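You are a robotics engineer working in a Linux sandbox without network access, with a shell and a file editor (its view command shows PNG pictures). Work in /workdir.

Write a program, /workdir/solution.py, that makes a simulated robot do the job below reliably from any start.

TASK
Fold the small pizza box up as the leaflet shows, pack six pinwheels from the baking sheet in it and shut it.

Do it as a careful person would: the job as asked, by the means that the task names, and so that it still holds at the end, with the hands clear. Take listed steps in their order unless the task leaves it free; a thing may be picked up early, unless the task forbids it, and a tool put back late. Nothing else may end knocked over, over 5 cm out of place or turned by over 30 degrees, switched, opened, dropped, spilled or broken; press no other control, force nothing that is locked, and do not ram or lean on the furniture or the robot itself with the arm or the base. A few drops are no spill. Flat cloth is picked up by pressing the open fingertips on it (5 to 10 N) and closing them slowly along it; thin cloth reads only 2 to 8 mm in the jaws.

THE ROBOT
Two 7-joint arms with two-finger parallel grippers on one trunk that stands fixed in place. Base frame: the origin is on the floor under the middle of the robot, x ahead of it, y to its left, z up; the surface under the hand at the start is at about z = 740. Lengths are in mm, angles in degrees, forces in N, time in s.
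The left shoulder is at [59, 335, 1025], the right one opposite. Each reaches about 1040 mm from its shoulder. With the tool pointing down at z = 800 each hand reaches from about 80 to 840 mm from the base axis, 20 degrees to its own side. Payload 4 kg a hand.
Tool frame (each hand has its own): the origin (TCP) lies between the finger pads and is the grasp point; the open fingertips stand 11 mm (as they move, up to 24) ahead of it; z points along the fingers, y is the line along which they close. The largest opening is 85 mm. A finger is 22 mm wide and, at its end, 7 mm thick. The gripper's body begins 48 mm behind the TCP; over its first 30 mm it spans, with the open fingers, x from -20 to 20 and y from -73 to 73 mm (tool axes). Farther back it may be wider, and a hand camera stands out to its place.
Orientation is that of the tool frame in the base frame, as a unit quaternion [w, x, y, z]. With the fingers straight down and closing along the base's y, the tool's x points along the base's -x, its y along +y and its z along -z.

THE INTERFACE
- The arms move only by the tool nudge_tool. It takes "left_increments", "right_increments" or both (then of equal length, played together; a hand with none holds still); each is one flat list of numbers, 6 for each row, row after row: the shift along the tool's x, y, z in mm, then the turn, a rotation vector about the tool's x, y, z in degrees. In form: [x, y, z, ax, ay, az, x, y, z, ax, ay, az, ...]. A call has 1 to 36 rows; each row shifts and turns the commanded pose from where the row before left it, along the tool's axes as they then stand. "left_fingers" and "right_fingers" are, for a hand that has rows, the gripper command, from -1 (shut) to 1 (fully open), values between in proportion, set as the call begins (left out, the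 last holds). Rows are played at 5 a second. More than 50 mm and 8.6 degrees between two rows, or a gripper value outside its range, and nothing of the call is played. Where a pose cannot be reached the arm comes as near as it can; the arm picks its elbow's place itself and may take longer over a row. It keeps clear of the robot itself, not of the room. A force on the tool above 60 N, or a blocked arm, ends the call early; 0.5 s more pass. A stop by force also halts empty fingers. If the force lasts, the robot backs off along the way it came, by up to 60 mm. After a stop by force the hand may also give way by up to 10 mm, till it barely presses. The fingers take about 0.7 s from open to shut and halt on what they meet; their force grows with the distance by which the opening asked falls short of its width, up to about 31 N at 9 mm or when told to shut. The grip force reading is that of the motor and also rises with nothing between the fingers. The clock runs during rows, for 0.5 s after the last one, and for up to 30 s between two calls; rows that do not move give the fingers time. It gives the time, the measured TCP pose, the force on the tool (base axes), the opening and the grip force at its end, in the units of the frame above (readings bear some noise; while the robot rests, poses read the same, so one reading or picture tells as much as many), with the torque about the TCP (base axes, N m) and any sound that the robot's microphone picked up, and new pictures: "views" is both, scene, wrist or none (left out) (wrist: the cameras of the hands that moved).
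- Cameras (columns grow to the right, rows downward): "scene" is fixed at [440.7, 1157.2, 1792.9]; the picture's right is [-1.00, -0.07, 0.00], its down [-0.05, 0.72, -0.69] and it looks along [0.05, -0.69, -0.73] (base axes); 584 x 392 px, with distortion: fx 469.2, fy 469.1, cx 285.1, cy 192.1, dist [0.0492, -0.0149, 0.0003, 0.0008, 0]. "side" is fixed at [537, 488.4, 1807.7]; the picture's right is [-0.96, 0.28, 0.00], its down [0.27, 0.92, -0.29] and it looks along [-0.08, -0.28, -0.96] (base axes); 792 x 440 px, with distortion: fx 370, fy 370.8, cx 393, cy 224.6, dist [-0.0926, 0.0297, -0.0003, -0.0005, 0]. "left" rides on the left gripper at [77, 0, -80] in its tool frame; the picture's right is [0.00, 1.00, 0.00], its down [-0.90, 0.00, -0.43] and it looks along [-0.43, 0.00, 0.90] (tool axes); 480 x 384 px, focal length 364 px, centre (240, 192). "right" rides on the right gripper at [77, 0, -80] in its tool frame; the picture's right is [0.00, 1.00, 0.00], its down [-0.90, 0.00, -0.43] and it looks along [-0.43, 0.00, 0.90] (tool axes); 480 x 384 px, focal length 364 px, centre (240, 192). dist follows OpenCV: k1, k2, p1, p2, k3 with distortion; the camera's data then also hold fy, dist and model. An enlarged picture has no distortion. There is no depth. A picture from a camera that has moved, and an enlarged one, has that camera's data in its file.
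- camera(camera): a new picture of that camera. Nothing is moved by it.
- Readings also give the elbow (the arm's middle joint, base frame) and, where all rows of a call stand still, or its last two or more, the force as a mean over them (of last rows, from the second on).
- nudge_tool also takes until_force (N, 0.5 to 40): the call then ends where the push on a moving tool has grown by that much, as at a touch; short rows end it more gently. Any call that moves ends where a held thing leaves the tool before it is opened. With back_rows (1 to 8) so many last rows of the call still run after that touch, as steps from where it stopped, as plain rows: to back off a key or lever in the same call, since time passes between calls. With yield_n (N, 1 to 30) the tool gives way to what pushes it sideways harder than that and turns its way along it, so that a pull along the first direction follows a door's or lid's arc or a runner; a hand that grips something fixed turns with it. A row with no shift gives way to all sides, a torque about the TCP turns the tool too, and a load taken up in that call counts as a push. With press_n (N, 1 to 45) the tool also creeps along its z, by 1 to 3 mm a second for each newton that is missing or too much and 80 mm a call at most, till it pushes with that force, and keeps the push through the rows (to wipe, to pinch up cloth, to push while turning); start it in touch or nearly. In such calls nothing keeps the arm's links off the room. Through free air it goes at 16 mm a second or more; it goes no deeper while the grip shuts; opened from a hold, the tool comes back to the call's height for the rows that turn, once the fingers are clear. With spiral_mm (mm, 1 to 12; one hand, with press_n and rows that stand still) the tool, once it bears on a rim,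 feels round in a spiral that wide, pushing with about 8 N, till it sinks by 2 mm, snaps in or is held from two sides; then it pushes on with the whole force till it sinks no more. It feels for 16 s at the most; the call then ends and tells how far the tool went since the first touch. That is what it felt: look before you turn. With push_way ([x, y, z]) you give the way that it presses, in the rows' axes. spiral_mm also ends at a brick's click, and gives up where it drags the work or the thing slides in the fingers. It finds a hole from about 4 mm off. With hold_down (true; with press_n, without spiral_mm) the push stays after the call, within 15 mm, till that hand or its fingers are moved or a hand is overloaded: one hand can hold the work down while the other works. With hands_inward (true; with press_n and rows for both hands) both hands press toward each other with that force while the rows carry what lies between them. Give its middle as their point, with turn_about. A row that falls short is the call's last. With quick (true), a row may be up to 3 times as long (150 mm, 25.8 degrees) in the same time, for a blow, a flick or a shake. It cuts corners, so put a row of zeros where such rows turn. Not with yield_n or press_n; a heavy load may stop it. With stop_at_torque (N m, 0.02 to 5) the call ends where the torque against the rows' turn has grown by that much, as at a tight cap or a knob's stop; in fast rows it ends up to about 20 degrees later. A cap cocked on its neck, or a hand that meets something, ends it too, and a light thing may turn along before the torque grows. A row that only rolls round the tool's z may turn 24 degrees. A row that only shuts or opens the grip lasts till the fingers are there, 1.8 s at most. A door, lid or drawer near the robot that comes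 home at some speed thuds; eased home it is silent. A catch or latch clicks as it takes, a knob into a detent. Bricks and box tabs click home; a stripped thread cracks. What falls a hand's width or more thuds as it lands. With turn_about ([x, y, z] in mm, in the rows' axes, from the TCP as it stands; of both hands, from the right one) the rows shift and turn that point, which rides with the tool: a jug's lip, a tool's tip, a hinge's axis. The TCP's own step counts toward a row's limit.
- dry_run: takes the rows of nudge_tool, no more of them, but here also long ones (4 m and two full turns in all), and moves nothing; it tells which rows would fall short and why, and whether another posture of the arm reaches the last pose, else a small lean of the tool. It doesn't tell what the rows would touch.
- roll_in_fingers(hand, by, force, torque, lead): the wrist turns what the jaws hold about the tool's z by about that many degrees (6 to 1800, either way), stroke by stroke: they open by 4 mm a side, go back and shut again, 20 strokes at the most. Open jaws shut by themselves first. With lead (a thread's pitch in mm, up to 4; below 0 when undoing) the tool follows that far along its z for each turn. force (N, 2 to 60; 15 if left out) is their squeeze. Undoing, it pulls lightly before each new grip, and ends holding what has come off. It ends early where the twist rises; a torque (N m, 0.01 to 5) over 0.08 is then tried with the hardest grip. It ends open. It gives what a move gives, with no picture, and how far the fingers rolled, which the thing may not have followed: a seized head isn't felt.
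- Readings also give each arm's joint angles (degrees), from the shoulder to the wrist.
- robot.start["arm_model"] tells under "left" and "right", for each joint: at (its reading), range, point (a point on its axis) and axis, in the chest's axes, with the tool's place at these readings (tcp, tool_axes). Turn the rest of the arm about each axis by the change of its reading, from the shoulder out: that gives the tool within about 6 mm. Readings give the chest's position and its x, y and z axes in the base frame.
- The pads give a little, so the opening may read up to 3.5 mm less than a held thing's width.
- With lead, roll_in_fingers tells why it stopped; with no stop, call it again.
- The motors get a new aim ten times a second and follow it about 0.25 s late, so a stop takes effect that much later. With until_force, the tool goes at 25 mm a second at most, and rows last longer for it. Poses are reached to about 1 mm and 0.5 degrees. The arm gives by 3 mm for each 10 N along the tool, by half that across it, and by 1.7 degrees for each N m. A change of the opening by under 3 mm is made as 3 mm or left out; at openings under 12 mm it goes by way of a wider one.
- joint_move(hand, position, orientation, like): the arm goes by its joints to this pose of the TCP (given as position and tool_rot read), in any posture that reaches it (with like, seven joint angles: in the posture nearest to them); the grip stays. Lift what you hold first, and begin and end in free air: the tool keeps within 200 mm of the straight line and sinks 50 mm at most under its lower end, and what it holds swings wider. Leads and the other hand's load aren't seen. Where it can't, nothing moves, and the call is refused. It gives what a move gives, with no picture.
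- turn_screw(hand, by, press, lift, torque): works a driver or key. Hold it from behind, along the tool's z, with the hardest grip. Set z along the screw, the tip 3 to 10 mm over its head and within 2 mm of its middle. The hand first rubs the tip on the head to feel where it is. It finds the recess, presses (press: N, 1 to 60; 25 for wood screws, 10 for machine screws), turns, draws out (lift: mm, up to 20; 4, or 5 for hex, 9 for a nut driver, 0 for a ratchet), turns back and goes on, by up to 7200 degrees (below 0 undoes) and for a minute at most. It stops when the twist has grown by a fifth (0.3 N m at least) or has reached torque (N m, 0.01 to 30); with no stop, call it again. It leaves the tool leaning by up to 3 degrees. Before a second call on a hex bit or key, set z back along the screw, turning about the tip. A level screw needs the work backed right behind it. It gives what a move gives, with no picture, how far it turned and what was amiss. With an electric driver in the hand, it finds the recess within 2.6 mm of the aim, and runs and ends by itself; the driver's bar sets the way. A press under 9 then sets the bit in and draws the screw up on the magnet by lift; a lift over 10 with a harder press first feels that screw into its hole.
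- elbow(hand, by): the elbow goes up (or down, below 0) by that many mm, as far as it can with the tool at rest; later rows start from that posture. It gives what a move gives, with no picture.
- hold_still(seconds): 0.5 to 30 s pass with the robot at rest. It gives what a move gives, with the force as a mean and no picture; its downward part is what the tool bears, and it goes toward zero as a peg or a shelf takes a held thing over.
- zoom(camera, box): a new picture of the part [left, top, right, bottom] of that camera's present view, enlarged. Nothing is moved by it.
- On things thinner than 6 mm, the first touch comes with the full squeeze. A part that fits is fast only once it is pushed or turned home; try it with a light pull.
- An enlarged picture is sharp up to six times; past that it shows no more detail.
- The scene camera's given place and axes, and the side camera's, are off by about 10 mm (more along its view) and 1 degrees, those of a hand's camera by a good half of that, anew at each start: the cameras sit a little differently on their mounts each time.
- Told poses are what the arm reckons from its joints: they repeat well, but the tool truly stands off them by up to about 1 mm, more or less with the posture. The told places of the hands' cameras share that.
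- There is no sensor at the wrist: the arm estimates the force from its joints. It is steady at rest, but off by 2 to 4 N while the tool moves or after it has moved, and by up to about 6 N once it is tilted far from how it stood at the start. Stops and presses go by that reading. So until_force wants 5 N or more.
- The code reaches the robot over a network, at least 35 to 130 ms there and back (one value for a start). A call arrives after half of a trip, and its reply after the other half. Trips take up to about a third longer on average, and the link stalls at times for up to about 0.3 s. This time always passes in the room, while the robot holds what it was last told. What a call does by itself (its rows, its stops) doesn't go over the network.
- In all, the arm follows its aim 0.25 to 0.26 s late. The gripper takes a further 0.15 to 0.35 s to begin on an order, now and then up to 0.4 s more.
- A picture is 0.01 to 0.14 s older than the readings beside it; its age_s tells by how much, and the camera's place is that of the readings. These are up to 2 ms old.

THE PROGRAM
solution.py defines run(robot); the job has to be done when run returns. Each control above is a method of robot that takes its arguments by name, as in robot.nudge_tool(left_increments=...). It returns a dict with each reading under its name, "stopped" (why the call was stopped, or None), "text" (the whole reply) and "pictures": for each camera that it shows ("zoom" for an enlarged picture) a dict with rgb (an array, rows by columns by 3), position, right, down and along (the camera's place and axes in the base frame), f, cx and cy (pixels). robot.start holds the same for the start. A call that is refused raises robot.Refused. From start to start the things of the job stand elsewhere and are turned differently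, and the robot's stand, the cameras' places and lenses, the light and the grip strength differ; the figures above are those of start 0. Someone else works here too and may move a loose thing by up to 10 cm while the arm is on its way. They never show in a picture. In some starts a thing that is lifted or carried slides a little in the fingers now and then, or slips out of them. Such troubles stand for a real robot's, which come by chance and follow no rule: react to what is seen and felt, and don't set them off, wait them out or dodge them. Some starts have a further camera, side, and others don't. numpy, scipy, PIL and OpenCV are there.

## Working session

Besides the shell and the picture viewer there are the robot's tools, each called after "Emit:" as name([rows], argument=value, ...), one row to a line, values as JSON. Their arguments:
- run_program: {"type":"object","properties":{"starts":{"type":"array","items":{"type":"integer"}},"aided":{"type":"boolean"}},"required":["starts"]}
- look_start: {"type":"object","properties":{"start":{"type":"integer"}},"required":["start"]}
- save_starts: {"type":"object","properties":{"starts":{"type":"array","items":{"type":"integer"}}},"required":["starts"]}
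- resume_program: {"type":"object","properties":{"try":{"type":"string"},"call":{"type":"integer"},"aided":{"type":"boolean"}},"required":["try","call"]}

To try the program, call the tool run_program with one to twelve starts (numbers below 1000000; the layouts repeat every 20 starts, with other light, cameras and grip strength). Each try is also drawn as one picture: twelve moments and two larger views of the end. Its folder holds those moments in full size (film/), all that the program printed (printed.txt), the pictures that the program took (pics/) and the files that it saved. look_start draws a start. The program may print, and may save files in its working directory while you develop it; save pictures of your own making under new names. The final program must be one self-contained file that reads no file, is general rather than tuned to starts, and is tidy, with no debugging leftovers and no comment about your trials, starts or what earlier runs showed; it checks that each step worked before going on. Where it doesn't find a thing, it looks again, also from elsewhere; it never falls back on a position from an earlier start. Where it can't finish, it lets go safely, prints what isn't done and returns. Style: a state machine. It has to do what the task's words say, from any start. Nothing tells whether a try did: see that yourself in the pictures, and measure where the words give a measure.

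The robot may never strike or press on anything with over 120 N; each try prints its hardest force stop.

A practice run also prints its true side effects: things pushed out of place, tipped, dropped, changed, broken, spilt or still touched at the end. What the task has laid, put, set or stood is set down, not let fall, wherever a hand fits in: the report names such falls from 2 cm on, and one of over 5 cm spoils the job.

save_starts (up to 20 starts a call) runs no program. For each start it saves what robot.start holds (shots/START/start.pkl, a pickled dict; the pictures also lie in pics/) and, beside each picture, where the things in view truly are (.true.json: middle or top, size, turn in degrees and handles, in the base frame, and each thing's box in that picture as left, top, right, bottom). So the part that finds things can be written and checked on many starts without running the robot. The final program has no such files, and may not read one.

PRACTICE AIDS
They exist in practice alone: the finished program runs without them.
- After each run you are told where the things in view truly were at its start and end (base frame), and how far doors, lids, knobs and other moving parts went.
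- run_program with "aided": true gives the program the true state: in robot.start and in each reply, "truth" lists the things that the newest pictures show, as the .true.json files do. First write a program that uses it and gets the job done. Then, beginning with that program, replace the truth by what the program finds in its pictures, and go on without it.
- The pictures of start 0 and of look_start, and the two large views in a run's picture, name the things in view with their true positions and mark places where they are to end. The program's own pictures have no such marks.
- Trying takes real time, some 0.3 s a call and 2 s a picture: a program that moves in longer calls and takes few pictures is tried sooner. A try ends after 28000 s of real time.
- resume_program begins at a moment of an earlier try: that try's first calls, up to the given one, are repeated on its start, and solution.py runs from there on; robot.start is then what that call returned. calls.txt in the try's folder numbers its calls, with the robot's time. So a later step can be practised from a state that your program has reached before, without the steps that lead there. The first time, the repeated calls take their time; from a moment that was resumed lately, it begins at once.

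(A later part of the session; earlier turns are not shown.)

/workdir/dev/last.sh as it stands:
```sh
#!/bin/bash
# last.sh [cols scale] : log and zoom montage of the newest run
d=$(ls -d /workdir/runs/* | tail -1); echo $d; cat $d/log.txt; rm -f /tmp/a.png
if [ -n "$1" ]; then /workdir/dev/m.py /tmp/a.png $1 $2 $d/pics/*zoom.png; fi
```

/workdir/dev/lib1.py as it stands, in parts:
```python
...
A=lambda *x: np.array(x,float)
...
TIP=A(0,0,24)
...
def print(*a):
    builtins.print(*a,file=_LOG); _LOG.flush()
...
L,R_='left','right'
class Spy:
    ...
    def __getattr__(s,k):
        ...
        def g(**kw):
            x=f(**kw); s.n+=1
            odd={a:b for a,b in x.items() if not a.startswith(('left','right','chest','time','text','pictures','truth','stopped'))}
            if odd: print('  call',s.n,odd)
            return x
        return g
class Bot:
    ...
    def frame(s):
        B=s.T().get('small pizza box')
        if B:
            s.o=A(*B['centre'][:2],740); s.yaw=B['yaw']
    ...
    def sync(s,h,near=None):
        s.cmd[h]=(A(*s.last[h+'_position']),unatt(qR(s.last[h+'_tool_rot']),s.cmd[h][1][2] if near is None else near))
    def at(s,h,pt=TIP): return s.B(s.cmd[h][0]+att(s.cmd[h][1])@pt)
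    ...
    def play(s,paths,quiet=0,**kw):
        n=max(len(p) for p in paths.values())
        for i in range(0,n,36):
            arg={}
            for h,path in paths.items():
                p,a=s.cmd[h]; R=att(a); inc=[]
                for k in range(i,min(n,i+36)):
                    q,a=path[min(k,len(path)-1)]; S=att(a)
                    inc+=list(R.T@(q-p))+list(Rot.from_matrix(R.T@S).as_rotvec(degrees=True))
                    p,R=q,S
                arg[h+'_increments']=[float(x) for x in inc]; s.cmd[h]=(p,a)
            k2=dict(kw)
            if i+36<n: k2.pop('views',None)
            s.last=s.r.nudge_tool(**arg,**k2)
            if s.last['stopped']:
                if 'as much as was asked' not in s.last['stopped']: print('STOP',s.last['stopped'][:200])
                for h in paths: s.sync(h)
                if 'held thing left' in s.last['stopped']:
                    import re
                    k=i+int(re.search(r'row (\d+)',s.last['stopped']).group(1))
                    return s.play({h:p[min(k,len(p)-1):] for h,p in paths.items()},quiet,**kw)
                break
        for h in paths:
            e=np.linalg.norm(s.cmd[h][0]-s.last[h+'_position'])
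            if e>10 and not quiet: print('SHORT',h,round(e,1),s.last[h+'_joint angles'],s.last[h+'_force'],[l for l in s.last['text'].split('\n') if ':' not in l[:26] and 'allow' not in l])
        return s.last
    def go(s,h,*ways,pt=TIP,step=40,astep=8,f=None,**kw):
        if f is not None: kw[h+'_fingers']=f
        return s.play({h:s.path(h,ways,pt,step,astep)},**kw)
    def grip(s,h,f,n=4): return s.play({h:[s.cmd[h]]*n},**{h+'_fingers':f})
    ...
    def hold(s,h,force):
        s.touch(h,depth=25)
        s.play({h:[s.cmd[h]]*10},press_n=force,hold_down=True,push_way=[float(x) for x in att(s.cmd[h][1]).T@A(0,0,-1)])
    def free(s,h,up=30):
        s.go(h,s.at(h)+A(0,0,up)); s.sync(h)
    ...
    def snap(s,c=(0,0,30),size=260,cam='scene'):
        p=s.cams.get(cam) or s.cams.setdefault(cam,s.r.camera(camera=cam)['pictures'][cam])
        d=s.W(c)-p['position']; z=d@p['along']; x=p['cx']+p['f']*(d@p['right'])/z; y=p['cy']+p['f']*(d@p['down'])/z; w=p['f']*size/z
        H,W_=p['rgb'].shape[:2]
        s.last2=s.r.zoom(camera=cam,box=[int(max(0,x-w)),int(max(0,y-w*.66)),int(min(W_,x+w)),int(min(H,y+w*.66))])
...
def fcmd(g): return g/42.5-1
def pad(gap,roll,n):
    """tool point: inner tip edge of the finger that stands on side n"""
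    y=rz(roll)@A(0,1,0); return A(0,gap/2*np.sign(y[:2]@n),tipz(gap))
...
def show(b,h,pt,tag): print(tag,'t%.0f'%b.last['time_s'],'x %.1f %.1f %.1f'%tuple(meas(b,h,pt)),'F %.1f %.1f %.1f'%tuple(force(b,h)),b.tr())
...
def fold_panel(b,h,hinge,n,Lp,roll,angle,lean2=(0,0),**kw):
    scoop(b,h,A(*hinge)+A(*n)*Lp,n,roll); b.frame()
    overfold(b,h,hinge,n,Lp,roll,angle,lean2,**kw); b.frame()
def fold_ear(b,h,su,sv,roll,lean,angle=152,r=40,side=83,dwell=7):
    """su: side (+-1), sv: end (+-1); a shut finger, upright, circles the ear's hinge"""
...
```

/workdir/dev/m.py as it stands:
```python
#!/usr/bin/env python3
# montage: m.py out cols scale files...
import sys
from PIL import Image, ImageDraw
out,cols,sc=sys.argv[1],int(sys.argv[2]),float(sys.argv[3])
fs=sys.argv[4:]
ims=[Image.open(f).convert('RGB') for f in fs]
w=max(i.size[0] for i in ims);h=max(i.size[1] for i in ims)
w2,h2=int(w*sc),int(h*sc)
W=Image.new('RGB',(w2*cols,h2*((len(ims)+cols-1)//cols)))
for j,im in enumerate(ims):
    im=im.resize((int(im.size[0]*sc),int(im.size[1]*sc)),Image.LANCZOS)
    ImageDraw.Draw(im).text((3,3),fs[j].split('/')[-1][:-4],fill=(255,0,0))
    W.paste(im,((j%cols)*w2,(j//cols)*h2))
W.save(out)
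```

Emit:
resume_program(try="runs/028_start7", call=94, aided=true)

```text
start 7: the program ran to its end; ended at 264 s after 12 calls; force stops 0; side effects: pizzabox is still touched; picture: runs/030_start7/film.png
truly, at the start (base frame, mm): small pizza box middle [453.0, 176.0, 741.0], turned 0.0 degrees; pinwheel middle [374.0, -187.0, 755.0], turned 144.0 degrees; small pizza box inside top [453.0, 178.0, 743.0], turned 0.0 degrees; pinwheel middle [408.0, -294.0, 755.0], turned 133.0 degrees; pinwheel middle [480.0, -151.0, 755.0], turned -162.0 degrees; pinwheel middle [444.0, -222.0, 755.0], turned -23.0 degrees; pinwheel middle [338.0, -259.0, 755.0], turned -109.0 degrees; pinwheel middle [410.0, -116.0, 755.0], turned -106.0 degrees; small pizza box right front ear middle [574.0, 48.0, 741.0], turned to -0.0 degrees (shut 90.0, open 0.0); small pizza box right side middle [575.0, 176.0, 741.0], turned to 0.0 degrees (shut 90.0, open 0.0); small pizza box front wall middle [453.0, 50.0, 741.0], turned to -0.0 degrees (shut 90.0, open 0.0); small pizza box wall top middle [452.0, 22.0, 741.0], turned to -0.0 degrees (shut 90.0, open 0.0); small pizza box inner wall middle [452.0, -5.0, 741.0], turned to 0.0 degrees (shut 90.0, open 0.0); pizza box leaflet middle [775.0, 113.0, 873.0], turned -94.0 degrees; baking sheet middle [409.0, -205.0, 744.0], turned 153.0 degrees; box of yellow cornmeal middle [835.0, -330.0, 825.0], turned -100.0 degrees
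truly, at the end (base frame, mm): small pizza box middle [461.0, 179.0, 741.0], turned 0.0 degrees; pinwheel middle [374.0, -187.0, 755.0], turned 144.0 degrees; small pizza box inside top [461.0, 181.0, 743.0], turned 0.0 degrees; pinwheel middle [408.0, -294.0, 755.0], turned 133.0 degrees; pinwheel middle [480.0, -151.0, 755.0], turned -162.0 degrees; pinwheel middle [444.0, -222.0, 755.0], turned -23.0 degrees; pinwheel middle [338.0, -259.0, 755.0], turned -109.0 degrees; pinwheel middle [410.0, -116.0, 755.0], turned -106.0 degrees; small pizza box right side middle [558.0, 179.0, 766.0], turned to 88.3 degrees (shut 90.0, open 0.0); small pizza box wall top middle [461.0, 80.0, 792.0], turned to 69.7 degrees (shut 90.0, open 0.0); small pizza box left front ear middle [393.0, 80.0, 767.0], turned to 89.6 degrees (shut 90.0, open 0.0); small pizza box back wall middle [460.0, 305.0, 741.0], turned to 0.0 degrees (shut 90.0, open 0.0); small pizza box inner wall middle [461.0, 84.0, 769.0], turned to 108.3 degrees (shut 90.0, open 0.0); small pizza box front wall middle [461.0, 77.0, 766.0], turned to 89.8 degrees (shut 90.0, open 0.0); small pizza box left side middle [364.0, 179.0, 766.0], turned to 88.3 degrees (shut 90.0, open 0.0); small pizza box right front ear middle [529.0, 81.0, 767.0], turned to 89.6 degrees (shut 90.0, open 0.0)
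truly, parts that move: small pizza box right front ear turns from 90 (shut) to 0 (open) degrees: -0 at the start, -0 to 93.5 on the way, 89.6 at the end; small pizza box right side turns from 90 (shut) to 0 (open) degrees: 0 at the start, 0 to 91.6 on the way, 88.3 at the end; small pizza box front wall turns from 90 (shut) to 0 (open) degrees: -0 at the start, -0 to 90.6 on the way, 89.8 at the end; small pizza box wall top turns from 90 (shut) to 0 (open) degrees: -0 at the start, -0 to 99 on the way, 69.7 at the end; small pizza box inner wall turns from 90 (shut) to 0 (open) degrees: 0 at the start, 0 to 108.8 on the way, 108.3 at the end; small pizza box left front ear turns from 90 (shut) to 0 (open) degrees: 93.5 at the start, 89.5 to 93.5 on the way, 89.6 at the end; small pizza box back wall turns from 90 (shut) to 0 (open) degrees: 0 at the start, 0 to 0 on the way, 0 at the end; small pizza box left side turns from 90 (shut) to 0 (open) degrees: 91.6 at the start, 88.3 to 91.6 on the way, 88.3 at the end
```

```bash
cd /workdir; dev/last.sh; ls runs/030*/pics
```

```text
/workdir/runs/030_start7
{}
start g13.7 f35.8 [] t248 x 0.8 -101.5 23.2 F -2.9 0.4 15.8 box 461,179,741 y0 t0 LS=88.3 RS=88.3 LFE=89.6 RFE=89.7 LBE=-4.9 FW=89.2 WT=73.9 IW=97.2 
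14 g14.1 f0.2 [] t250 x 0.5 -101.6 23.7 F -2.7 0.6 -0.4 box 461,179,741 y0 t0 LS=88.3 RS=88.3 LFE=89.6 RFE=89.6 LBE=-4.9 FW=89.8 WT=69.6 IW=108.8 
18 g18.1 f0.0 [] t251 x 0.9 -101.9 23.6 F -1.9 0.5 0.5 box 461,179,741 y0 t0 LS=88.3 RS=88.3 LFE=89.6 RFE=89.6 LBE=-4.9 FW=89.8 WT=69.6 IW=108.8 
open g30.0 f0.1 [] t253 x 0.7 -102.1 22.9 F -1.1 -0.8 0.3 box 461,179,741 y0 t0 LS=88.3 RS=88.3 LFE=89.6 RFE=89.6 LBE=-4.9 FW=89.8 WT=69.6 IW=108.7 
up g0.0 f28.7 [] t255 x 0.3 -102.6 110.9 F -2.4 -0.4 1.0 box 461,179,741 y0 t0 LS=88.3 RS=88.3 LFE=89.6 RFE=89.6 LBE=-4.9 FW=89.8 WT=69.6 IW=108.7 
SHORT right 82.8 [48.1, 66.9, -35.6, 40.3, 39.9, 101.6, 109.1] [0.1, -0.1, 1.6] ['right hand out of reach, approached as far as the arm can: row 4 (row 4: the arm would meet the other arm; short by 8.0 mm and 3.0 degrees)']
in g0.0 f28.1 [] t256 x -47.1 -69.0 93.9 F 0.1 -0.1 1.6 box 461,179,741 y0 t0 LS=88.3 RS=88.3 LFE=89.6 RFE=89.6 LBE=-4.9 FW=89.8 WT=69.6 IW=108.6 
SHORT right 83.1 [45.4, 64.2, -36.1, 47.5, 39.4, 98.4, 107.5] [0.6, 0.8, 1.1] []
push t258 x -47.8 -83.9 92.4 F 0.6 0.8 1.1 box 461,179,741 y0 t0 LS=88.3 RS=88.3 LFE=89.6 RFE=89.6 LBE=-4.9 FW=89.8 WT=69.6 IW=108.5 
SHORT right 81.9 [44.7, 63.6, -36.1, 49.2, 39.3, 97.5, 107.2] [-1.4, 0.5, 0.8] []
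push t259 x -47.1 -89.8 91.2 F -1.4 0.5 0.8 box 461,179,741 y0 t0 LS=88.3 RS=88.3 LFE=89.6 RFE=89.6 LBE=-4.9 FW=89.8 WT=69.6 IW=108.5 
SHORT right 82.6 [44.2, 63.2, -36.2, 50.3, 39.3, 97.0, 107.0] [-1.3, -0.2, 1.1] []
push t260 x -46.7 -93.6 91.9 F -1.3 -0.2 1.1 box 461,179,741 y0 t0 LS=88.3 RS=88.3 LFE=89.6 RFE=89.6 LBE=-4.9 FW=89.8 WT=69.6 IW=108.4 
SHORT right 82.7 [43.7, 62.6, -36.3, 51.7, 39.2, 96.5, 106.7] [-0.4, 0.1, 0.5] []
push t261 x -47.5 -97.8 92.0 F -0.4 0.1 0.5 box 461,179,741 y0 t0 LS=88.3 RS=88.3 LFE=89.6 RFE=89.6 LBE=-4.9 FW=89.8 WT=69.7 IW=108.4 
SHORT right 82.8 [43.2, 62.2, -36.3, 52.7, 39.1, 96.0, 106.6] [-1.0, -1.5, 0.9] []
push t262 x -46.8 -101.6 92.1 F -1.0 -1.5 0.9 box 461,179,741 y0 t0 LS=88.3 RS=88.3 LFE=89.6 RFE=89.6 LBE=-4.9 FW=89.8 WT=69.7 IW=108.3 
SHORT right 83.2 [48.4, 67.0, -35.1, 39.9, 39.6, 101.8, 109.3] [-0.5, -1.2, -0.2] []
back g0.0 f28.1 [] t263 x -46.4 -69.2 94.3 F -0.5 -1.2 -0.2 box 461,179,741 y0 t0 LS=88.3 RS=88.3 LFE=89.6 RFE=89.6 LBE=-4.9 FW=89.8 WT=69.7 IW=108.3 
back g0.0 f28.4 [] t264 x -47.2 -69.1 94.3 F 0.3 0.8 0.3 box 461,179,741 y0 t0 LS=88.3 RS=88.3 LFE=89.6 RFE=89.6 LBE=-4.9 FW=89.8 WT=69.7 IW=108.3 
135_right.json
135_right.png
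```

```bash
cd /workdir; python3 - <<'E'
s=open('dev/lib1.py').read()
s=s.replace("""            if odd: print('  call',s.n,odd)
""","""            tx=[l for l in x['text'].split('\\n') if not l.startswith(('left_','right_','chest','time_s','left joints','right joints')) and 'as much as was asked' not in l and 'held thing left' not in l]
            if k not in('camera','zoom') and (odd or tx): print('  call',s.n,odd,str(tx)[:260])
""")
s=s.replace(",[l for l in s.last['text'].split('\\n') if ':' not in l[:26] and 'allow' not in l])",")")
open('dev/lib1.py','w').write(s)
E
cat dev/lib1.py > solution.py; cat >> solution.py <<'E'
def run(robot):
    b=Bot(robot); h=R_; u=0; roll=0
    b.sync(h)
    T=lambda z,l:(u,-103.5,z,0,-l,roll)
    ptt=pad(36,roll,A(0,-1))
    S=lambda t: show(b,h,ptt,'%s g%s f%s'%(t,b.last[h+'_finger_gap'],b.last[h+'_finger_force']))
    b.go(h,T(21,0),pt=ptt,step=3); S('low')
    for g in (26,17):
        b.grip(h,fcmd(g),3)
        ptt=pad(max(g,9),roll,A(0,-1))
        b.go(h,T(21,0),pt=ptt); S('B4')
    b.grip(h,-1,3); S('shut')
    for l in (5,10,15,20):
        ptt=pad(b.last[h+'_finger_gap'],roll,A(0,-1))
        b.go(h,T(21+l*.15,l),pt=ptt,astep=2); S('lean%d'%l)
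        b.grip(h,fcmd(b.last[h+'_finger_gap']+1),4); S('relax')
        b.grip(h,-1,4); S('shut')
        if b.last[h+'_finger_gap']<11: break
    b.grip(h,fcmd(30)); S('open'); b.sync(h)
    b.go(h,(u,-98,120,0,-20,0),f=-1); S('up')
    b.free(L,60); b.go(L,(30,200,200,0,20,270))
    b.go(h,(0,-60,100,0,25,0),(0,-60,10,0,25,0)); S('in')
    for v in (-84,-88,-92,-96):
        b.go(h,(0,v,10,0,25,0),step=3); show(b,h,TIP,'push')
    b.go(h,(0,-60,10,0,25,0)); S('back')
    b.go(h,(0,-60,90,0,25,0)); S('back')
E
```

```text
(no output)
```

Emit:
resume_program(try="runs/028_start7", call=81, aided=true)

```text
start 7: the program ran to its end; ended at 276 s after 29 calls; force stops 0; side effects: none; picture: runs/031_start7/film.png
truly, at the start (base frame, mm): small pizza box middle [453.0, 176.0, 741.0], turned 0.0 degrees; pinwheel middle [374.0, -187.0, 755.0], turned 144.0 degrees; small pizza box inside top [453.0, 178.0, 743.0], turned 0.0 degrees; pinwheel middle [408.0, -294.0, 755.0], turned 133.0 degrees; pinwheel middle [480.0, -151.0, 755.0], turned -162.0 degrees; pinwheel middle [444.0, -222.0, 755.0], turned -23.0 degrees; pinwheel middle [338.0, -259.0, 755.0], turned -109.0 degrees; pinwheel middle [410.0, -116.0, 755.0], turned -106.0 degrees; small pizza box right front ear middle [574.0, 48.0, 741.0], turned to -0.0 degrees (shut 90.0, open 0.0); small pizza box right side middle [575.0, 176.0, 741.0], turned to 0.0 degrees (shut 90.0, open 0.0); small pizza box front wall middle [453.0, 50.0, 741.0], turned to -0.0 degrees (shut 90.0, open 0.0); small pizza box wall top middle [452.0, 22.0, 741.0], turned to -0.0 degrees (shut 90.0, open 0.0); small pizza box inner wall middle [452.0, -5.0, 741.0], turned to 0.0 degrees (shut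 90.0, open 0.0); pizza box leaflet middle [775.0, 113.0, 873.0], turned -94.0 degrees; baking sheet middle [409.0, -205.0, 744.0], turned 153.0 degrees; box of yellow cornmeal middle [835.0, -330.0, 825.0], turned -100.0 degrees
truly, at the end (base frame, mm): small pizza box middle [462.0, 165.0, 742.0], turned 0.0 degrees; pinwheel middle [374.0, -187.0, 755.0], turned 144.0 degrees; small pizza box inside top [462.0, 167.0, 743.0], turned 0.0 degrees; pinwheel middle [408.0, -294.0, 755.0], turned 133.0 degrees; pinwheel middle [480.0, -151.0, 755.0], turned -162.0 degrees; pinwheel middle [444.0, -222.0, 755.0], turned -23.0 degrees; pinwheel middle [338.0, -259.0, 755.0], turned -109.0 degrees; pinwheel middle [410.0, -116.0, 755.0], turned -106.0 degrees; small pizza box inner wall middle [463.0, 57.0, 793.0], turned to 53.8 degrees (shut 90.0, open 0.0); small pizza box wall top middle [463.0, 34.0, 783.0], turned to 57.4 degrees (shut 90.0, open 0.0); small pizza box front wall middle [463.0, 48.0, 761.0], turned to 50.5 degrees (shut 90.0, open 0.0); small pizza box left front ear middle [393.0, 63.0, 769.0], turned to 82.6 degrees (shut 90.0, open 0.0); small pizza box right front ear middle [534.0, 63.0, 769.0], turned to 81.9 degrees (shut 90.0, open 0.0); small pizza box left side middle [363.0, 165.0, 766.0], turned to 84.2 degrees (shut 90.0, open 0.0); small pizza box right side middle [562.0, 166.0, 766.0], turned to 83.5 degrees (shut 90.0, open 0.0); small pizza box back wall middle [462.0, 291.0, 741.0], turned to -0.0 degrees (shut 90.0, open 0.0)
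truly, parts that move: small pizza box right front ear turns from 90 (shut) to 0 (open) degrees: -0 at the start, -0 to 93.5 on the way, 81.9 at the end; small pizza box right side turns from 90 (shut) to 0 (open) degrees: 0 at the start, 0 to 91.6 on the way, 83.5 at the end; small pizza box front wall turns from 90 (shut) to 0 (open) degrees: -0 at the start, -0 to 90.6 on the way, 50.5 at the end; small pizza box wall top turns from 90 (shut) to 0 (open) degrees: -0 at the start, -0 to 99 on the way, 57.4 at the end; small pizza box inner wall turns from 90 (shut) to 0 (open) degrees: 0 at the start, 0 to 95.5 on the way, 53.8 at the end; small pizza box left front ear turns from 90 (shut) to 0 (open) degrees: 93.5 at the start, 82.6 to 93.5 on the way, 82.6 at the end; small pizza box back wall turns from 90 (shut) to 0 (open) degrees: 0 at the start, 0 to 0 on the way, -0 at the end; small pizza box left side turns from 90 (shut) to 0 (open) degrees: 91.6 at the start, 84.2 to 91.6 on the way, 84.2 at the end
```

```bash
cd /workdir; dev/last.sh | sed 's/LBE=[-0-9.]* //; s/[LR]FE=[-0-9.]* //g'
```

```text
/workdir/runs/031_start7
low g39.3 f6.8 t230 x 0.5 -103.8 22.2 F -4.3 -2.3 14.5 box 461,179,741 y0 t0 LS=91.6 RS=91.6 FW=90.6 WT=99 IW=47.2 
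B4 g31.9 f21.4 t233 x 0.5 -102.1 22.2 F -1.7 0.1 12.2 box 461,179,741 y0 t0 LS=91.5 RS=91.5 FW=90.3 WT=98.7 IW=57.6 
B4 g20.4 f14.8 t235 x 1.1 -101.3 22.5 F -0.7 3.0 10.7 box 461,179,741 y0 t0 LS=91.5 RS=91.4 FW=89.7 WT=97.4 IW=60.2 
shut g19.1 f33.6 t237 x 1.0 -102.3 22.6 F -1.5 -0.2 11.9 box 461,179,741 y0 t0 LS=89.9 RS=89.9 FW=88.8 WT=95.6 IW=63.9 
lean5 g16.8 f24.1 t238 x 1.1 -104.4 22.5 F -1.4 -1.1 12.9 box 461,179,741 y0 t0 LS=89.4 RS=89.3 FW=88.6 WT=84 IW=81.1 
relax g18.5 f3.3 t240 x 1.3 -103.9 23.8 F -3.3 0.8 5.0 box 461,179,741 y0 t0 LS=89.2 RS=89.1 FW=88.4 WT=85.8 IW=74.4 
shut g16.4 f34.7 t242 x 1.4 -104.8 23.5 F -1.4 -1.0 2.0 box 461,179,741 y0 t0 LS=89.1 RS=89.1 FW=88.6 WT=84.5 IW=80.4 
lean10 g14.1 f24.9 t244 x 1.4 -104.4 23.3 F -2.0 -2.5 11.9 box 461,179,741 y0 t0 LS=88.8 RS=88.7 FW=89 WT=74.9 IW=95.5 
relax g16.0 f3.4 t246 x 1.5 -103.6 24.0 F -3.2 1.8 1.2 box 461,179,741 y0 t0 LS=88.7 RS=88.6 FW=88.6 WT=77.4 IW=88.4 
shut g14.7 f30.2 t247 x 1.5 -104.0 23.7 F -3.9 1.0 1.9 box 461,179,741 y0 t0 LS=88.6 RS=88.6 FW=88.8 WT=78.3 IW=90.1 
lean15 g14.7 f30.2 t249 x 1.5 -103.2 23.2 F 0.0 3.1 11.9 box 461,179,741 y0 t0 LS=88.6 RS=88.6 FW=88.9 WT=74.4 IW=95.2 
relax g15.5 f2.4 t252 x 1.4 -102.5 23.9 F -1.7 3.3 0.5 box 461,179,741 y0 t0 LS=88.6 RS=88.6 FW=88.6 WT=78.2 IW=87.8 
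shut g14.7 f30.6 t253 x 1.4 -102.9 23.6 F -1.0 1.8 2.9 box 461,179,741 y0 t0 LS=88.6 RS=88.6 FW=88.8 WT=78.5 IW=89.6 
lean20 g16.8 f36.2 t255 x 1.2 -102.3 23.7 F -1.0 4.7 8.9 box 461,179,741 y0 t0 LS=88.6 RS=88.5 FW=88.5 WT=69.7 IW=95.4 
relax g18.5 f2.1 t257 x 0.8 -101.8 24.0 F -3.2 2.2 1.6 box 461,179,741 y0 t0 LS=88.5 RS=88.5 FW=88.2 WT=75.3 IW=84.7 
shut g15.5 f35.9 t259 x 1.0 -102.7 23.5 F -3.6 2.8 1.6 box 461,179,741 y0 t0 LS=88.6 RS=88.5 FW=88.7 WT=79.2 IW=88.4 
open g30.9 f0.6 t261 x 1.5 -101.8 24.5 F -2.8 0.0 2.7 box 461,179,741 y0 t0 LS=88.5 RS=88.5 FW=87 WT=75.7 IW=67.8 
SHORT right 10.9 [2.8, 50.7, -57.5, 92.2, 36.8, 43.5, 112.8] [-3.5, -1.1, -0.5]
up g0.0 f28.9 t262 x -0.6 -111.5 109.5 F -3.5 -1.1 -0.5 box 461,179,741 y0 t0 LS=84.4 RS=83.8 FW=51.6 WT=57.4 IW=53.8 
SHORT left 21.6 [4.5, 45.1, 13.8, 99.4, -45.0, 61.1, -52.4] [0.5, -0.5, -3.0]
in g0.0 f28.7 t269 x -2.1 -68.5 7.3 F -0.2 -1.6 -0.4 box 461,179,742 y0 t0 LS=84.4 RS=83.8 FW=51.6 WT=57.4 IW=53.8 
push t271 x -2.0 -85.0 4.4 F 0.1 -0.1 2.6 box 461,168,742 y0 t0 LS=84.3 RS=83.7 FW=51.4 WT=57.4 IW=53.8 
push t272 x -2.5 -89.2 4.1 F -0.5 0.5 1.8 box 461,164,741 y0 t0 LS=84.3 RS=83.7 FW=51.4 WT=57.4 IW=53.8 
push t273 x -2.4 -93.3 4.4 F -0.6 0.8 2.9 box 461,161,741 y0 t0 LS=84.3 RS=83.7 FW=51.4 WT=57.4 IW=53.8 
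push t274 x -2.3 -96.9 4.4 F -0.9 0.5 3.6 box 461,158,741 y0 t0 LS=84.3 RS=83.5 FW=50.7 WT=57.4 IW=53.8 
back g0.0 f29.1 t275 x -2.1 -69.1 7.6 F -0.5 -2.6 3.3 box 462,165,741 y0 t0 LS=84.2 RS=83.5 FW=50.5 WT=57.4 IW=53.8 
back g0.0 f28.9 t276 x -1.2 -71.3 87.6 F -0.3 -2.2 -0.9 box 462,165,742 y0 t0 LS=84.2 RS=83.5 FW=50.5 WT=57.4 IW=53.8 
```

```bash
cd /workdir; cat dev/lib1.py > solution.py; cat >> solution.py <<'E'
def run(robot):
    b=Bot(robot); h=R_; u=0; roll=0
    b.sync(h)
    T=lambda z,l:(u,-103.5,z,0,-l,roll)
    ptt=pad(9,roll,A(0,-1))
    S=lambda t: show(b,h,ptt,'%s g%s f%s'%(t,b.last[h+'_finger_gap'],b.last[h+'_finger_force']))
    S('start')
    b.grip(h,fcmd(18),4); S('18')
    b.go(h,T(26,0),pt=ptt); S('z26')
    b.grip(h,-1,5); S('shut')
    for z in (22,18,14,10):
        b.go(h,T(z,0),pt=ptt,step=2,quiet=1); S('z%d'%z)
    b.go(h,T(22,0),pt=ptt,step=2,quiet=1)
    for l in (-5,-10,0):
        b.go(h,T(20,l),pt=ptt,astep=2); S('lean%d'%l)
    b.grip(h,fcmd(30)); S('open'); b.sync(h)
    b.go(h,(u,-98,120,0,0,0)); S('up')
    b.go(L,b.at(L)+A(0,0,50),(30,200,200,0,20,270),quiet=1); b.sync(L)
    b.go(h,(0,-20,60,0,45,90-180),f=-1)
    b.last=b.r.camera(camera='right')
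    b.go(h,(0,-80,120,0,0,-90))
    b.last=b.r.camera(camera='right')
E
```

```text
(no output)
```

Emit:
resume_program(try="runs/028_start7", call=94, aided=true)

```text
start 7: the program ran to its end; ended at 275 s after 18 calls; force stops 0; side effects: none; picture: runs/032_start7/film.png
truly, at the start (base frame, mm): small pizza box middle [453.0, 176.0, 741.0], turned 0.0 degrees; pinwheel middle [374.0, -187.0, 755.0], turned 144.0 degrees; small pizza box inside top [453.0, 178.0, 743.0], turned 0.0 degrees; pinwheel middle [408.0, -294.0, 755.0], turned 133.0 degrees; pinwheel middle [480.0, -151.0, 755.0], turned -162.0 degrees; pinwheel middle [444.0, -222.0, 755.0], turned -23.0 degrees; pinwheel middle [338.0, -259.0, 755.0], turned -109.0 degrees; pinwheel middle [410.0, -116.0, 755.0], turned -106.0 degrees; small pizza box right front ear middle [574.0, 48.0, 741.0], turned to -0.0 degrees (shut 90.0, open 0.0); small pizza box right side middle [575.0, 176.0, 741.0], turned to 0.0 degrees (shut 90.0, open 0.0); small pizza box front wall middle [453.0, 50.0, 741.0], turned to -0.0 degrees (shut 90.0, open 0.0); small pizza box wall top middle [452.0, 22.0, 741.0], turned to -0.0 degrees (shut 90.0, open 0.0); small pizza box inner wall middle [452.0, -5.0, 741.0], turned to 0.0 degrees (shut 90.0, open 0.0); pizza box leaflet middle [775.0, 113.0, 873.0], turned -94.0 degrees; baking sheet middle [409.0, -205.0, 744.0], turned 153.0 degrees; box of yellow cornmeal middle [835.0, -330.0, 825.0], turned -100.0 degrees
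truly, at the end (base frame, mm): small pizza box middle [460.0, 178.0, 742.0], turned 0.0 degrees; pinwheel middle [374.0, -187.0, 755.0], turned 144.0 degrees; small pizza box inside top [460.0, 180.0, 743.0], turned 0.0 degrees; pinwheel middle [408.0, -294.0, 755.0], turned 133.0 degrees; pinwheel middle [444.0, -222.0, 755.0], turned -23.0 degrees; pinwheel middle [338.0, -259.0, 755.0], turned -109.0 degrees; pinwheel middle [410.0, -116.0, 755.0], turned -106.0 degrees; small pizza box wall top middle [460.0, 80.0, 791.0], turned to 79.3 degrees (shut 90.0, open 0.0); small pizza box right front ear middle [528.0, 80.0, 767.0], turned to 89.6 degrees (shut 90.0, open 0.0); small pizza box front wall middle [460.0, 77.0, 766.0], turned to 89.5 degrees (shut 90.0, open 0.0); small pizza box inner wall middle [460.0, 84.0, 768.0], turned to 99.7 degrees (shut 90.0, open 0.0); small pizza box right side middle [557.0, 179.0, 766.0], turned to 88.8 degrees (shut 90.0, open 0.0); small pizza box right back ear middle [557.0, 304.0, 766.0], turned to -0.8 degrees (shut 90.0, open 0.0); small pizza box lid middle [459.0, 426.0, 741.0], turned to -0.0 degrees (shut 90.0, open 0.0); small pizza box back wall middle [460.0, 305.0, 741.0], turned to -0.0 degrees (shut 90.0, open 0.0); small pizza box right lid wing middle [571.0, 429.0, 742.0], turned to 0.0 degrees (shut 90.0, open 0.0)
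truly, parts that move: small pizza box right front ear turns from 90 (shut) to 0 (open) degrees: -0 at the start, -0 to 89.6 on the way, 89.6 at the end; small pizza box right side turns from 90 (shut) to 0 (open) degrees: 0 at the start, 0 to 88.8 on the way, 88.8 at the end; small pizza box front wall turns from 90 (shut) to 0 (open) degrees: -0 at the start, -0 to 90.5 on the way, 89.5 at the end; small pizza box wall top turns from 90 (shut) to 0 (open) degrees: -0 at the start, -0 to 79.6 on the way, 79.3 at the end; small pizza box inner wall turns from 90 (shut) to 0 (open) degrees: 0 at the start, 0 to 109.8 on the way, 99.7 at the end; small pizza box back wall turns from 90 (shut) to 0 (open) degrees: 0 at the start, 0 to 0 on the way, -0 at the end; small pizza box left side turns from 90 (shut) to 0 (open) degrees: 88.3 at the start, 88.3 to 88.8 on the way, 88.8 at the end; small pizza box left back ear turns from 90 (shut) to 0 (open) degrees: -4.9 at the start, -4.9 to -4.9 on the way, -4.9 at the end
```

```bash
cd /workdir; dev/last.sh | sed 's/LBE=[-0-9.]* //; s/[LR]FE=[-0-9.]* //g'; d=$(ls -d runs/* | tail -1); dev/m.py /tmp/a.png 2 1 $d/pics/*right.png
```

```text
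/workdir/runs/032_start7
start g13.7 f35.8 t248 x 0.8 -101.0 23.2 F -2.9 0.4 15.8 box 461,179,741 y0 t0 LS=88.3 RS=88.3 FW=89.2 WT=73.9 IW=97.2 
18 g18.1 f0.2 t250 x 0.6 -101.1 23.7 F -2.5 0.7 -0.5 box 461,179,741 y0 t0 LS=88.3 RS=88.3 FW=89.8 WT=69.6 IW=108.8 
SHORT right 10.3 [25.3, 59.7, -42.0, 75.4, 41.3, 61.5, 106.9] [-2.0, 1.1, 0.6]
z26 g18.1 f0.1 t251 x -0.8 -106.1 16.1 F -2.0 1.1 0.6 box 461,179,741 y0 t0 LS=88.3 RS=88.3 FW=89.8 WT=69.6 IW=108.8 
shut g9.2 f36.0 t253 x -1.6 -103.2 16.5 F -0.3 6.4 0.0 box 461,179,741 y0 t0 LS=88.4 RS=88.4 FW=90 WT=70.4 IW=109.8 
z22 g9.2 f35.8 t254 x -1.6 -103.2 16.5 F -2.7 3.9 4.8 box 461,179,741 y0 t0 LS=88.4 RS=88.4 FW=90 WT=70.4 IW=109.8 
z18 g9.2 f35.9 t255 x -1.6 -103.2 16.5 F -4.0 2.1 11.4 box 461,179,741 y0 t0 LS=88.4 RS=88.4 FW=90.1 WT=70.4 IW=109.7 
z14 g9.2 f36.1 t256 x -1.6 -103.2 16.4 F -5.2 0.5 18.4 box 461,179,741 y0 t0 LS=88.4 RS=88.4 FW=90.2 WT=70.5 IW=109.7 
z10 g9.2 f36.0 t257 x -1.6 -103.1 16.4 F -6.8 -1.4 24.8 box 461,179,741 y0 t0 LS=88.4 RS=88.4 FW=90.3 WT=70.5 IW=109.6 
lean-5 g10.7 f35.7 t260 x -1.4 -103.6 16.5 F -3.9 -3.1 9.1 box 461,179,741 y0 t0 LS=88.5 RS=88.5 FW=90.5 WT=73.9 IW=106.3 
  call 10 {'heard': 'click, click'} ['heard: click, click']
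lean-10 g13.7 f35.7 t262 x -1.5 -105.2 16.4 F -6.9 -7.1 9.0 box 461,179,741 y0 t0 LS=88.7 RS=88.7 FW=90.5 WT=79.6 IW=100.9 
lean0 g9.2 f35.9 t263 x -1.6 -103.0 15.0 F -2.4 2.5 7.2 box 461,179,741 y0 t0 LS=88.7 RS=88.7 FW=90.1 WT=79.4 IW=101.1 
open g30.0 f0.1 t266 x -1.2 -102.5 15.3 F -1.7 0.4 -0.8 box 461,179,741 y0 t0 LS=88.8 RS=88.8 FW=89.5 WT=79.3 IW=99.7 
up g30.0 f0.1 t267 x -0.1 -105.2 114.9 F -1.3 0.6 -2.0 box 461,179,741 y0 t0 LS=88.8 RS=88.8 FW=89.5 WT=79.3 IW=99.7 
  call 15 {} ['right hand out of reach, approached as far as the arm can: row 9 (row 9: joint 4, 6 at its end (1 is at the shoulder); short by 9.0 mm and 8.0 degrees)']
SHORT right 47.3 [55.5, 81.1, -21.2, 5.8, 36.7, 116.5, 73.2] [0.8, -0.2, 1.5]
SHORT right 74.2 [18.2, 67.5, -41.3, 39.9, 13.1, 92.6, 77.9] [-2.0, 0.7, 1.6]
```

View /tmp/a.png

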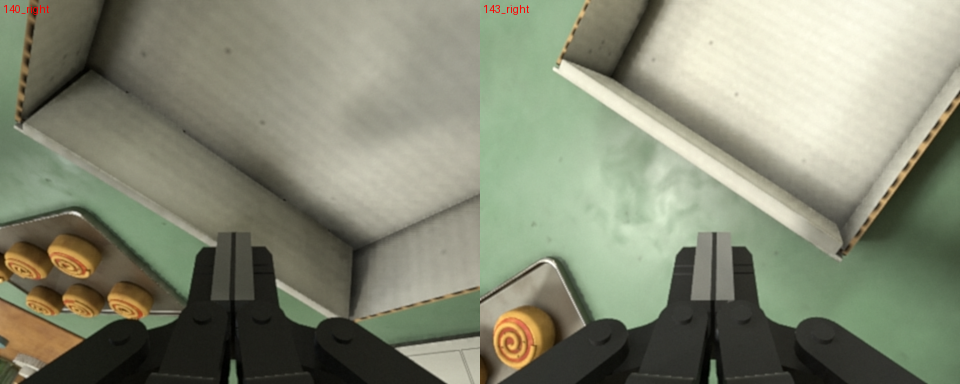

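```bash
cd /workdir
cat dev/lib1.py > solution.py; cat >> solution.py <<'E'
def run(robot):
    b=Bot(robot); h=R_; u=0; roll=0
    b.sync(h)
    T=lambda z,l,v=-103.5:(u,v,z,0,-l,roll)
    ptt=pad(36,roll,A(0,-1))
    S=lambda t: show(b,h,ptt,'%s g%s f%s'%(t,b.last[h+'_finger_gap'],b.last[h+'_finger_force']))
    b.go(h,T(25,0),pt=ptt,step=3); S('low')
    b.grip(h,fcmd(27),3); ptt=pad(27,roll,A(0,-1)); b.go(h,T(23,0),pt=ptt); S('27')
    b.go(h,T(23,-12,-109),pt=ptt,astep=2); S('-12')
    b.grip(h,-1,4); ptt=pad(b.last[h+'_finger_gap'],roll,A(0,-1)); b.go(h,T(23,-12,-109),pt=ptt); S('shut')
    for l in (-8,-4,0,4):
        ptt=pad(b.last[h+'_finger_gap'],roll,A(0,-1))
        b.go(h,T(23,l,-103.5+min(0,l)*.46),pt=ptt,astep=1.5); S('lean%d'%l)
        if b.last[h+'_finger_gap']<11: break
    b.grip(h,fcmd(16),4); S('relax'); b.sync(h); ptt=pad(9.2,roll,A(0,-1))
    b.go(h,T(19,0),pt=ptt); b.grip(h,-1,5); S('shut')
    for l in (-5,-10,-15):
        b.go(h,T(17,l,-103.5+l*.3),pt=ptt,astep=1.5); S('lean%d'%l)
    b.go(h,T(19,0),pt=ptt,astep=2); S('0')
    b.grip(h,fcmd(30)); S('open'); b.sync(h)
    b.go(h,(u,-98,120,0,0,0)); S('up')
E
```

```text
(no output)
```

Emit:
resume_program(try="runs/028_start7", call=81, aided=true)

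```text
start 7: the program ran to its end; ended at 258 s after 18 calls; force stops 0; side effects: pizzabox is still touched; picture: runs/033_start7/film.png
truly, at the start (base frame, mm): small pizza box middle [453.0, 176.0, 741.0], turned 0.0 degrees; pinwheel middle [374.0, -187.0, 755.0], turned 144.0 degrees; small pizza box inside top [453.0, 178.0, 743.0], turned 0.0 degrees; pinwheel middle [408.0, -294.0, 755.0], turned 133.0 degrees; pinwheel middle [480.0, -151.0, 755.0], turned -162.0 degrees; pinwheel middle [444.0, -222.0, 755.0], turned -23.0 degrees; pinwheel middle [338.0, -259.0, 755.0], turned -109.0 degrees; pinwheel middle [410.0, -116.0, 755.0], turned -106.0 degrees; small pizza box right front ear middle [574.0, 48.0, 741.0], turned to -0.0 degrees (shut 90.0, open 0.0); small pizza box right side middle [575.0, 176.0, 741.0], turned to 0.0 degrees (shut 90.0, open 0.0); small pizza box front wall middle [453.0, 50.0, 741.0], turned to -0.0 degrees (shut 90.0, open 0.0); small pizza box wall top middle [452.0, 22.0, 741.0], turned to -0.0 degrees (shut 90.0, open 0.0); small pizza box inner wall middle [452.0, -5.0, 741.0], turned to 0.0 degrees (shut 90.0, open 0.0); pizza box leaflet middle [775.0, 113.0, 873.0], turned -94.0 degrees; baking sheet middle [409.0, -205.0, 744.0], turned 153.0 degrees; box of yellow cornmeal middle [835.0, -330.0, 825.0], turned -100.0 degrees
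truly, at the end (base frame, mm): small pizza box middle [461.0, 179.0, 741.0], turned 0.0 degrees; pinwheel middle [374.0, -187.0, 755.0], turned 144.0 degrees; small pizza box inside top [461.0, 180.0, 743.0], turned 0.0 degrees; pinwheel middle [408.0, -294.0, 755.0], turned 133.0 degrees; pinwheel middle [410.0, -116.0, 755.0], turned -106.0 degrees; small pizza box right side middle [558.0, 179.0, 766.0], turned to 88.8 degrees (shut 90.0, open 0.0); small pizza box wall top middle [461.0, 80.0, 791.0], turned to 79.7 degrees (shut 90.0, open 0.0); small pizza box back wall middle [460.0, 305.0, 741.0], turned to 0.0 degrees (shut 90.0, open 0.0); small pizza box inner wall middle [461.0, 84.0, 768.0], turned to 99.3 degrees (shut 90.0, open 0.0); small pizza box front wall middle [461.0, 77.0, 766.0], turned to 89.5 degrees (shut 90.0, open 0.0); small pizza box left front ear middle [393.0, 80.0, 767.0], turned to 89.6 degrees (shut 90.0, open 0.0); small pizza box right front ear middle [529.0, 80.0, 767.0], turned to 89.6 degrees (shut 90.0, open 0.0); small pizza box left side middle [364.0, 178.0, 766.0], turned to 88.8 degrees (shut 90.0, open 0.0); small pizza box left back ear middle [361.0, 304.0, 766.0], turned to -4.9 degrees (shut 90.0, open 0.0); small pizza box lid middle [460.0, 426.0, 742.0], turned to -0.0 degrees (shut 90.0, open 0.0); small pizza box right lid wing middle [571.0, 430.0, 742.0], turned to 0.0 degrees (shut 90.0, open 0.0)
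truly, parts that move: small pizza box right front ear turns from 90 (shut) to 0 (open) degrees: -0 at the start, -0 to 93.5 on the way, 89.6 at the end; small pizza box right side turns from 90 (shut) to 0 (open) degrees: 0 at the start, 0 to 91.6 on the way, 88.8 at the end; small pizza box front wall turns from 90 (shut) to 0 (open) degrees: -0 at the start, -0 to 90.6 on the way, 89.5 at the end; small pizza box wall top turns from 90 (shut) to 0 (open) degrees: -0 at the start, -0 to 99 on the way, 79.7 at the end; small pizza box inner wall turns from 90 (shut) to 0 (open) degrees: 0 at the start, 0 to 118 on the way, 99.3 at the end; small pizza box left front ear turns from 90 (shut) to 0 (open) degrees: 93.5 at the start, 89.6 to 93.5 on the way, 89.6 at the end; small pizza box back wall turns from 90 (shut) to 0 (open) degrees: 0 at the start, 0 to 0 on the way, 0 at the end; small pizza box left side turns from 90 (shut) to 0 (open) degrees: 91.6 at the start, 88.3 to 91.6 on the way, 88.8 at the end
```

```bash
cd /workdir; dev/last.sh | sed 's/LBE=[-0-9.]* //; s/[LR]FE=[-0-9.]* //g'
```

```text
/workdir/runs/033_start7
low g38.9 f5.5 t230 x 0.4 -103.6 26.0 F -1.8 -0.8 12.0 box 461,179,741 y0 t0 LS=91.6 RS=91.6 FW=90.6 WT=99 IW=40.3 
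STOP stopped in row 1 (right hand): the held thing left the tool; the commanded pose is now the measured one
27 g26.9 f3.3 t234 x 0.2 -103.0 21.6 F -1.3 2.1 -2.2 box 461,179,741 y0 t0 LS=91.5 RS=91.5 FW=90.2 WT=97.5 IW=50.3 
-12 g27.3 f3.9 t236 x 0.2 -107.7 25.1 F -1.1 0.3 4.4 box 461,179,741 y0 t0 LS=91.4 RS=91.4 FW=90.1 WT=98.3 IW=58.3 
shut g13.7 f34.6 t239 x 0.3 -110.0 25.5 F -2.3 -3.9 6.6 box 461,179,741 y0 t0 LS=91.1 RS=91 FW=90.5 WT=68.2 IW=111.8 
lean-8 g12.0 f29.3 t241 x 0.2 -106.6 24.7 F 0.4 0.9 4.4 box 461,179,741 y0 t0 LS=91 RS=90.9 FW=90.5 WT=62.6 IW=117 
lean-4 g9.7 f35.8 t242 x 0.4 -104.7 23.9 F 0.4 0.4 2.9 box 461,179,741 y0 t0 LS=91 RS=90.9 FW=90.5 WT=61.6 IW=118 
relax g16.4 f0.8 t245 x 0.4 -104.3 24.0 F -1.7 2.2 1.4 box 461,179,741 y0 t0 LS=90.3 RS=90 FW=89.1 WT=72.3 IW=99 
shut g9.2 f36.5 t247 x 0.1 -103.0 19.8 F -2.6 1.2 3.2 box 461,179,741 y0 t0 LS=88.3 RS=88.3 FW=90.3 WT=70.4 IW=109.8 
lean-5 g11.1 f35.8 t249 x 0.0 -103.9 19.9 F -4.8 -1.8 7.8 box 461,179,741 y0 t0 LS=88.5 RS=88.5 FW=90.5 WT=74.2 IW=106.1 
  call 14 {'heard': 'click, click'} ['heard: click, click']
lean-10 g13.2 f35.3 t250 x 0.1 -105.1 19.9 F -3.9 -2.1 8.2 box 461,179,741 y0 t0 LS=88.7 RS=88.7 FW=90.5 WT=79.8 IW=100.6 
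lean-15 g16.0 f35.8 t252 x 0.3 -106.1 20.7 F -3.1 -3.2 9.2 box 461,179,741 y0 t0 LS=88.8 RS=88.8 FW=90.5 WT=81.2 IW=99.3 
0 g9.7 f35.8 t254 x 0.2 -103.0 18.1 F 0.5 4.4 4.3 box 461,179,741 y0 t0 LS=88.8 RS=88.8 FW=90.3 WT=79.8 IW=100.6 
open g30.4 f0.1 t257 x 0.2 -103.0 18.3 F -0.3 0.8 1.6 box 461,179,741 y0 t0 LS=88.8 RS=88.8 FW=89.5 WT=79.7 IW=99.3 
up g30.4 f0.0 t258 x -0.5 -102.3 119.7 F -1.6 0.3 0.7 box 461,179,741 y0 t0 LS=88.8 RS=88.8 FW=89.5 WT=79.7 IW=99.3 
```

```bash
cd /workdir
tail -1 runs/033_start7/calls.txt; cat dev/lib1.py > solution.py; cat >> solution.py <<'E'
def run(robot):
    b=Bot(robot)
    b.go(L,b.at(L)+A(0,0,40),quiet=1); b.sync(L); b.go(L,(30,60,120),(30,220,160,0,10,270))
    b.go(R_,(0,-20,90,0,-20,0),(0,-20,20,0,-20,0),f=-1); b.hold(R_,25); b.frame()
    for su in (1,-1): fold_ear(b,L,su,1,270,(0,8),angle=150,side=88.8,dwell=5)
    b.go(L,(120,330,160,0,20,270))
    b.go(R_,b.at(R_)+A(0,0,30),quiet=1); b.sync(R_)
    b.go(R_,(0,-20,110),(0,230,110,0,-30,0),(0,230,20,0,-30,0)); b.hold(R_,40); b.frame()
    fold_panel(b,L,(92.7,262),(1,0),42,270,150,lean2=(8,15))
    b.snap((0,200,30),260)
    b.go(L,(120,330,160,0,20,270),(-140,330,160,0,20,270))
    fold_panel(b,L,(-92.7,262),(-1,0),42,270,150,lean2=(-8,15))
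    b.snap((0,200,30),260)
    b.go(L,(-100,380,160,0,20,270),(0,400,120,0,10,180))
    fold_panel(b,L,(0,343.5),(0,1),40.5,180,160,lean2=(0,10))
    b.go(L,(0,440,120,0,10,180))
    b.snap((0,200,30),260)
E
```

```text
99 258.0 s nudge_tool
```

Emit:
resume_program(try="runs/033_start7", call=99, aided=true)

```text
start 7: the program crashed; ended at 355 s after 42 calls; force stops 0; side effects: pizzabox lid is still touched; picture: runs/034_start7/film.png
truly, at the start (base frame, mm): small pizza box middle [453.0, 176.0, 741.0], turned 0.0 degrees; pinwheel middle [374.0, -187.0, 755.0], turned 144.0 degrees; small pizza box inside top [453.0, 178.0, 743.0], turned 0.0 degrees; pinwheel middle [408.0, -294.0, 755.0], turned 133.0 degrees; pinwheel middle [480.0, -151.0, 755.0], turned -162.0 degrees; pinwheel middle [444.0, -222.0, 755.0], turned -23.0 degrees; pinwheel middle [338.0, -259.0, 755.0], turned -109.0 degrees; pinwheel middle [410.0, -116.0, 755.0], turned -106.0 degrees; small pizza box right front ear middle [574.0, 48.0, 741.0], turned to -0.0 degrees (shut 90.0, open 0.0); small pizza box right side middle [575.0, 176.0, 741.0], turned to 0.0 degrees (shut 90.0, open 0.0); small pizza box front wall middle [453.0, 50.0, 741.0], turned to -0.0 degrees (shut 90.0, open 0.0); small pizza box wall top middle [452.0, 22.0, 741.0], turned to -0.0 degrees (shut 90.0, open 0.0); small pizza box inner wall middle [452.0, -5.0, 741.0], turned to 0.0 degrees (shut 90.0, open 0.0); pizza box leaflet middle [775.0, 113.0, 873.0], turned -94.0 degrees; baking sheet middle [409.0, -205.0, 744.0], turned 153.0 degrees; box of yellow cornmeal middle [835.0, -330.0, 825.0], turned -100.0 degrees
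truly, at the end (base frame, mm): small pizza box middle [447.0, 180.0, 742.0], turned 6.0 degrees; pinwheel middle [374.0, -187.0, 755.0], turned 144.0 degrees; small pizza box inside top [447.0, 181.0, 743.0], turned 6.0 degrees; pinwheel middle [408.0, -294.0, 755.0], turned 133.0 degrees; pinwheel middle [480.0, -151.0, 755.0], turned -162.0 degrees; pinwheel middle [444.0, -222.0, 755.0], turned -23.0 degrees; pinwheel middle [338.0, -259.0, 755.0], turned -109.0 degrees; small pizza box right lid wing middle [530.0, 441.0, 742.0], turned to 0.0 degrees (shut 90.0, open 0.0); small pizza box lid middle [419.0, 425.0, 741.0], turned to 0.0 degrees (shut 90.0, open 0.0); small pizza box back wall middle [433.0, 305.0, 741.0], turned to -0.0 degrees (shut 90.0, open 0.0); small pizza box right back ear middle [505.0, 287.0, 767.0], turned to 87.2 degrees (shut 90.0, open 0.0); small pizza box lid flap middle [406.0, 541.0, 742.0], turned to 0.0 degrees (shut 90.0, open 0.0); small pizza box left lid wing middle [308.0, 416.0, 742.0], turned to 0.1 degrees (shut 90.0, open 0.0); small pizza box left back ear middle [367.0, 271.0, 767.0], turned to 86.8 degrees (shut 90.0, open 0.0); small pizza box right side middle [544.0, 191.0, 766.0], turned to 88.8 degrees (shut 90.0, open 0.0); small pizza box left side middle [351.0, 169.0, 766.0], turned to 88.8 degrees (shut 90.0, open 0.0)
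truly, parts that move: small pizza box right front ear turns from 90 (shut) to 0 (open) degrees: -0 at the start, -0 to 93.5 on the way, 89.6 at the end; small pizza box right side turns from 90 (shut) to 0 (open) degrees: 0 at the start, 0 to 91.6 on the way, 88.8 at the end; small pizza box front wall turns from 90 (shut) to 0 (open) degrees: -0 at the start, -0 to 90.6 on the way, 89.5 at the end; small pizza box wall top turns from 90 (shut) to 0 (open) degrees: -0 at the start, -0 to 99 on the way, 79.7 at the end; small pizza box inner wall turns from 90 (shut) to 0 (open) degrees: 0 at the start, 0 to 118 on the way, 99.3 at the end; small pizza box left front ear turns from 90 (shut) to 0 (open) degrees: 93.5 at the start, 89.6 to 93.5 on the way, 89.6 at the end; small pizza box back wall turns from 90 (shut) to 0 (open) degrees: 0 at the start, 0 to 0 on the way, -0 at the end; small pizza box left side turns from 90 (shut) to 0 (open) degrees: 91.6 at the start, 88.3 to 91.6 on the way, 88.8 at the end
Traceback (most recent call last):
  File "solution.py", line 212, in run
    fold_panel(b,L,(92.7,262),(1,0),42,270,150,lean2=(8,15))
    ~~~~~~~~~~^^^^^^^^^^^^^^^^^^^^^^^^^^^^^^^^^^^^^^^^^^^^^^
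  File "solution.py", line 156, in fold_panel
    scoop(b,h,A(*hinge)+A(*n)*Lp,n,roll); b.frame()
    ~~~~~^^^^^^^^^^^^^^^^^^^^^^^^^^^^^^^
  File "solution.py", line 142, in scoop
    raise RuntimeError('scoop')
RuntimeError: scoop
```

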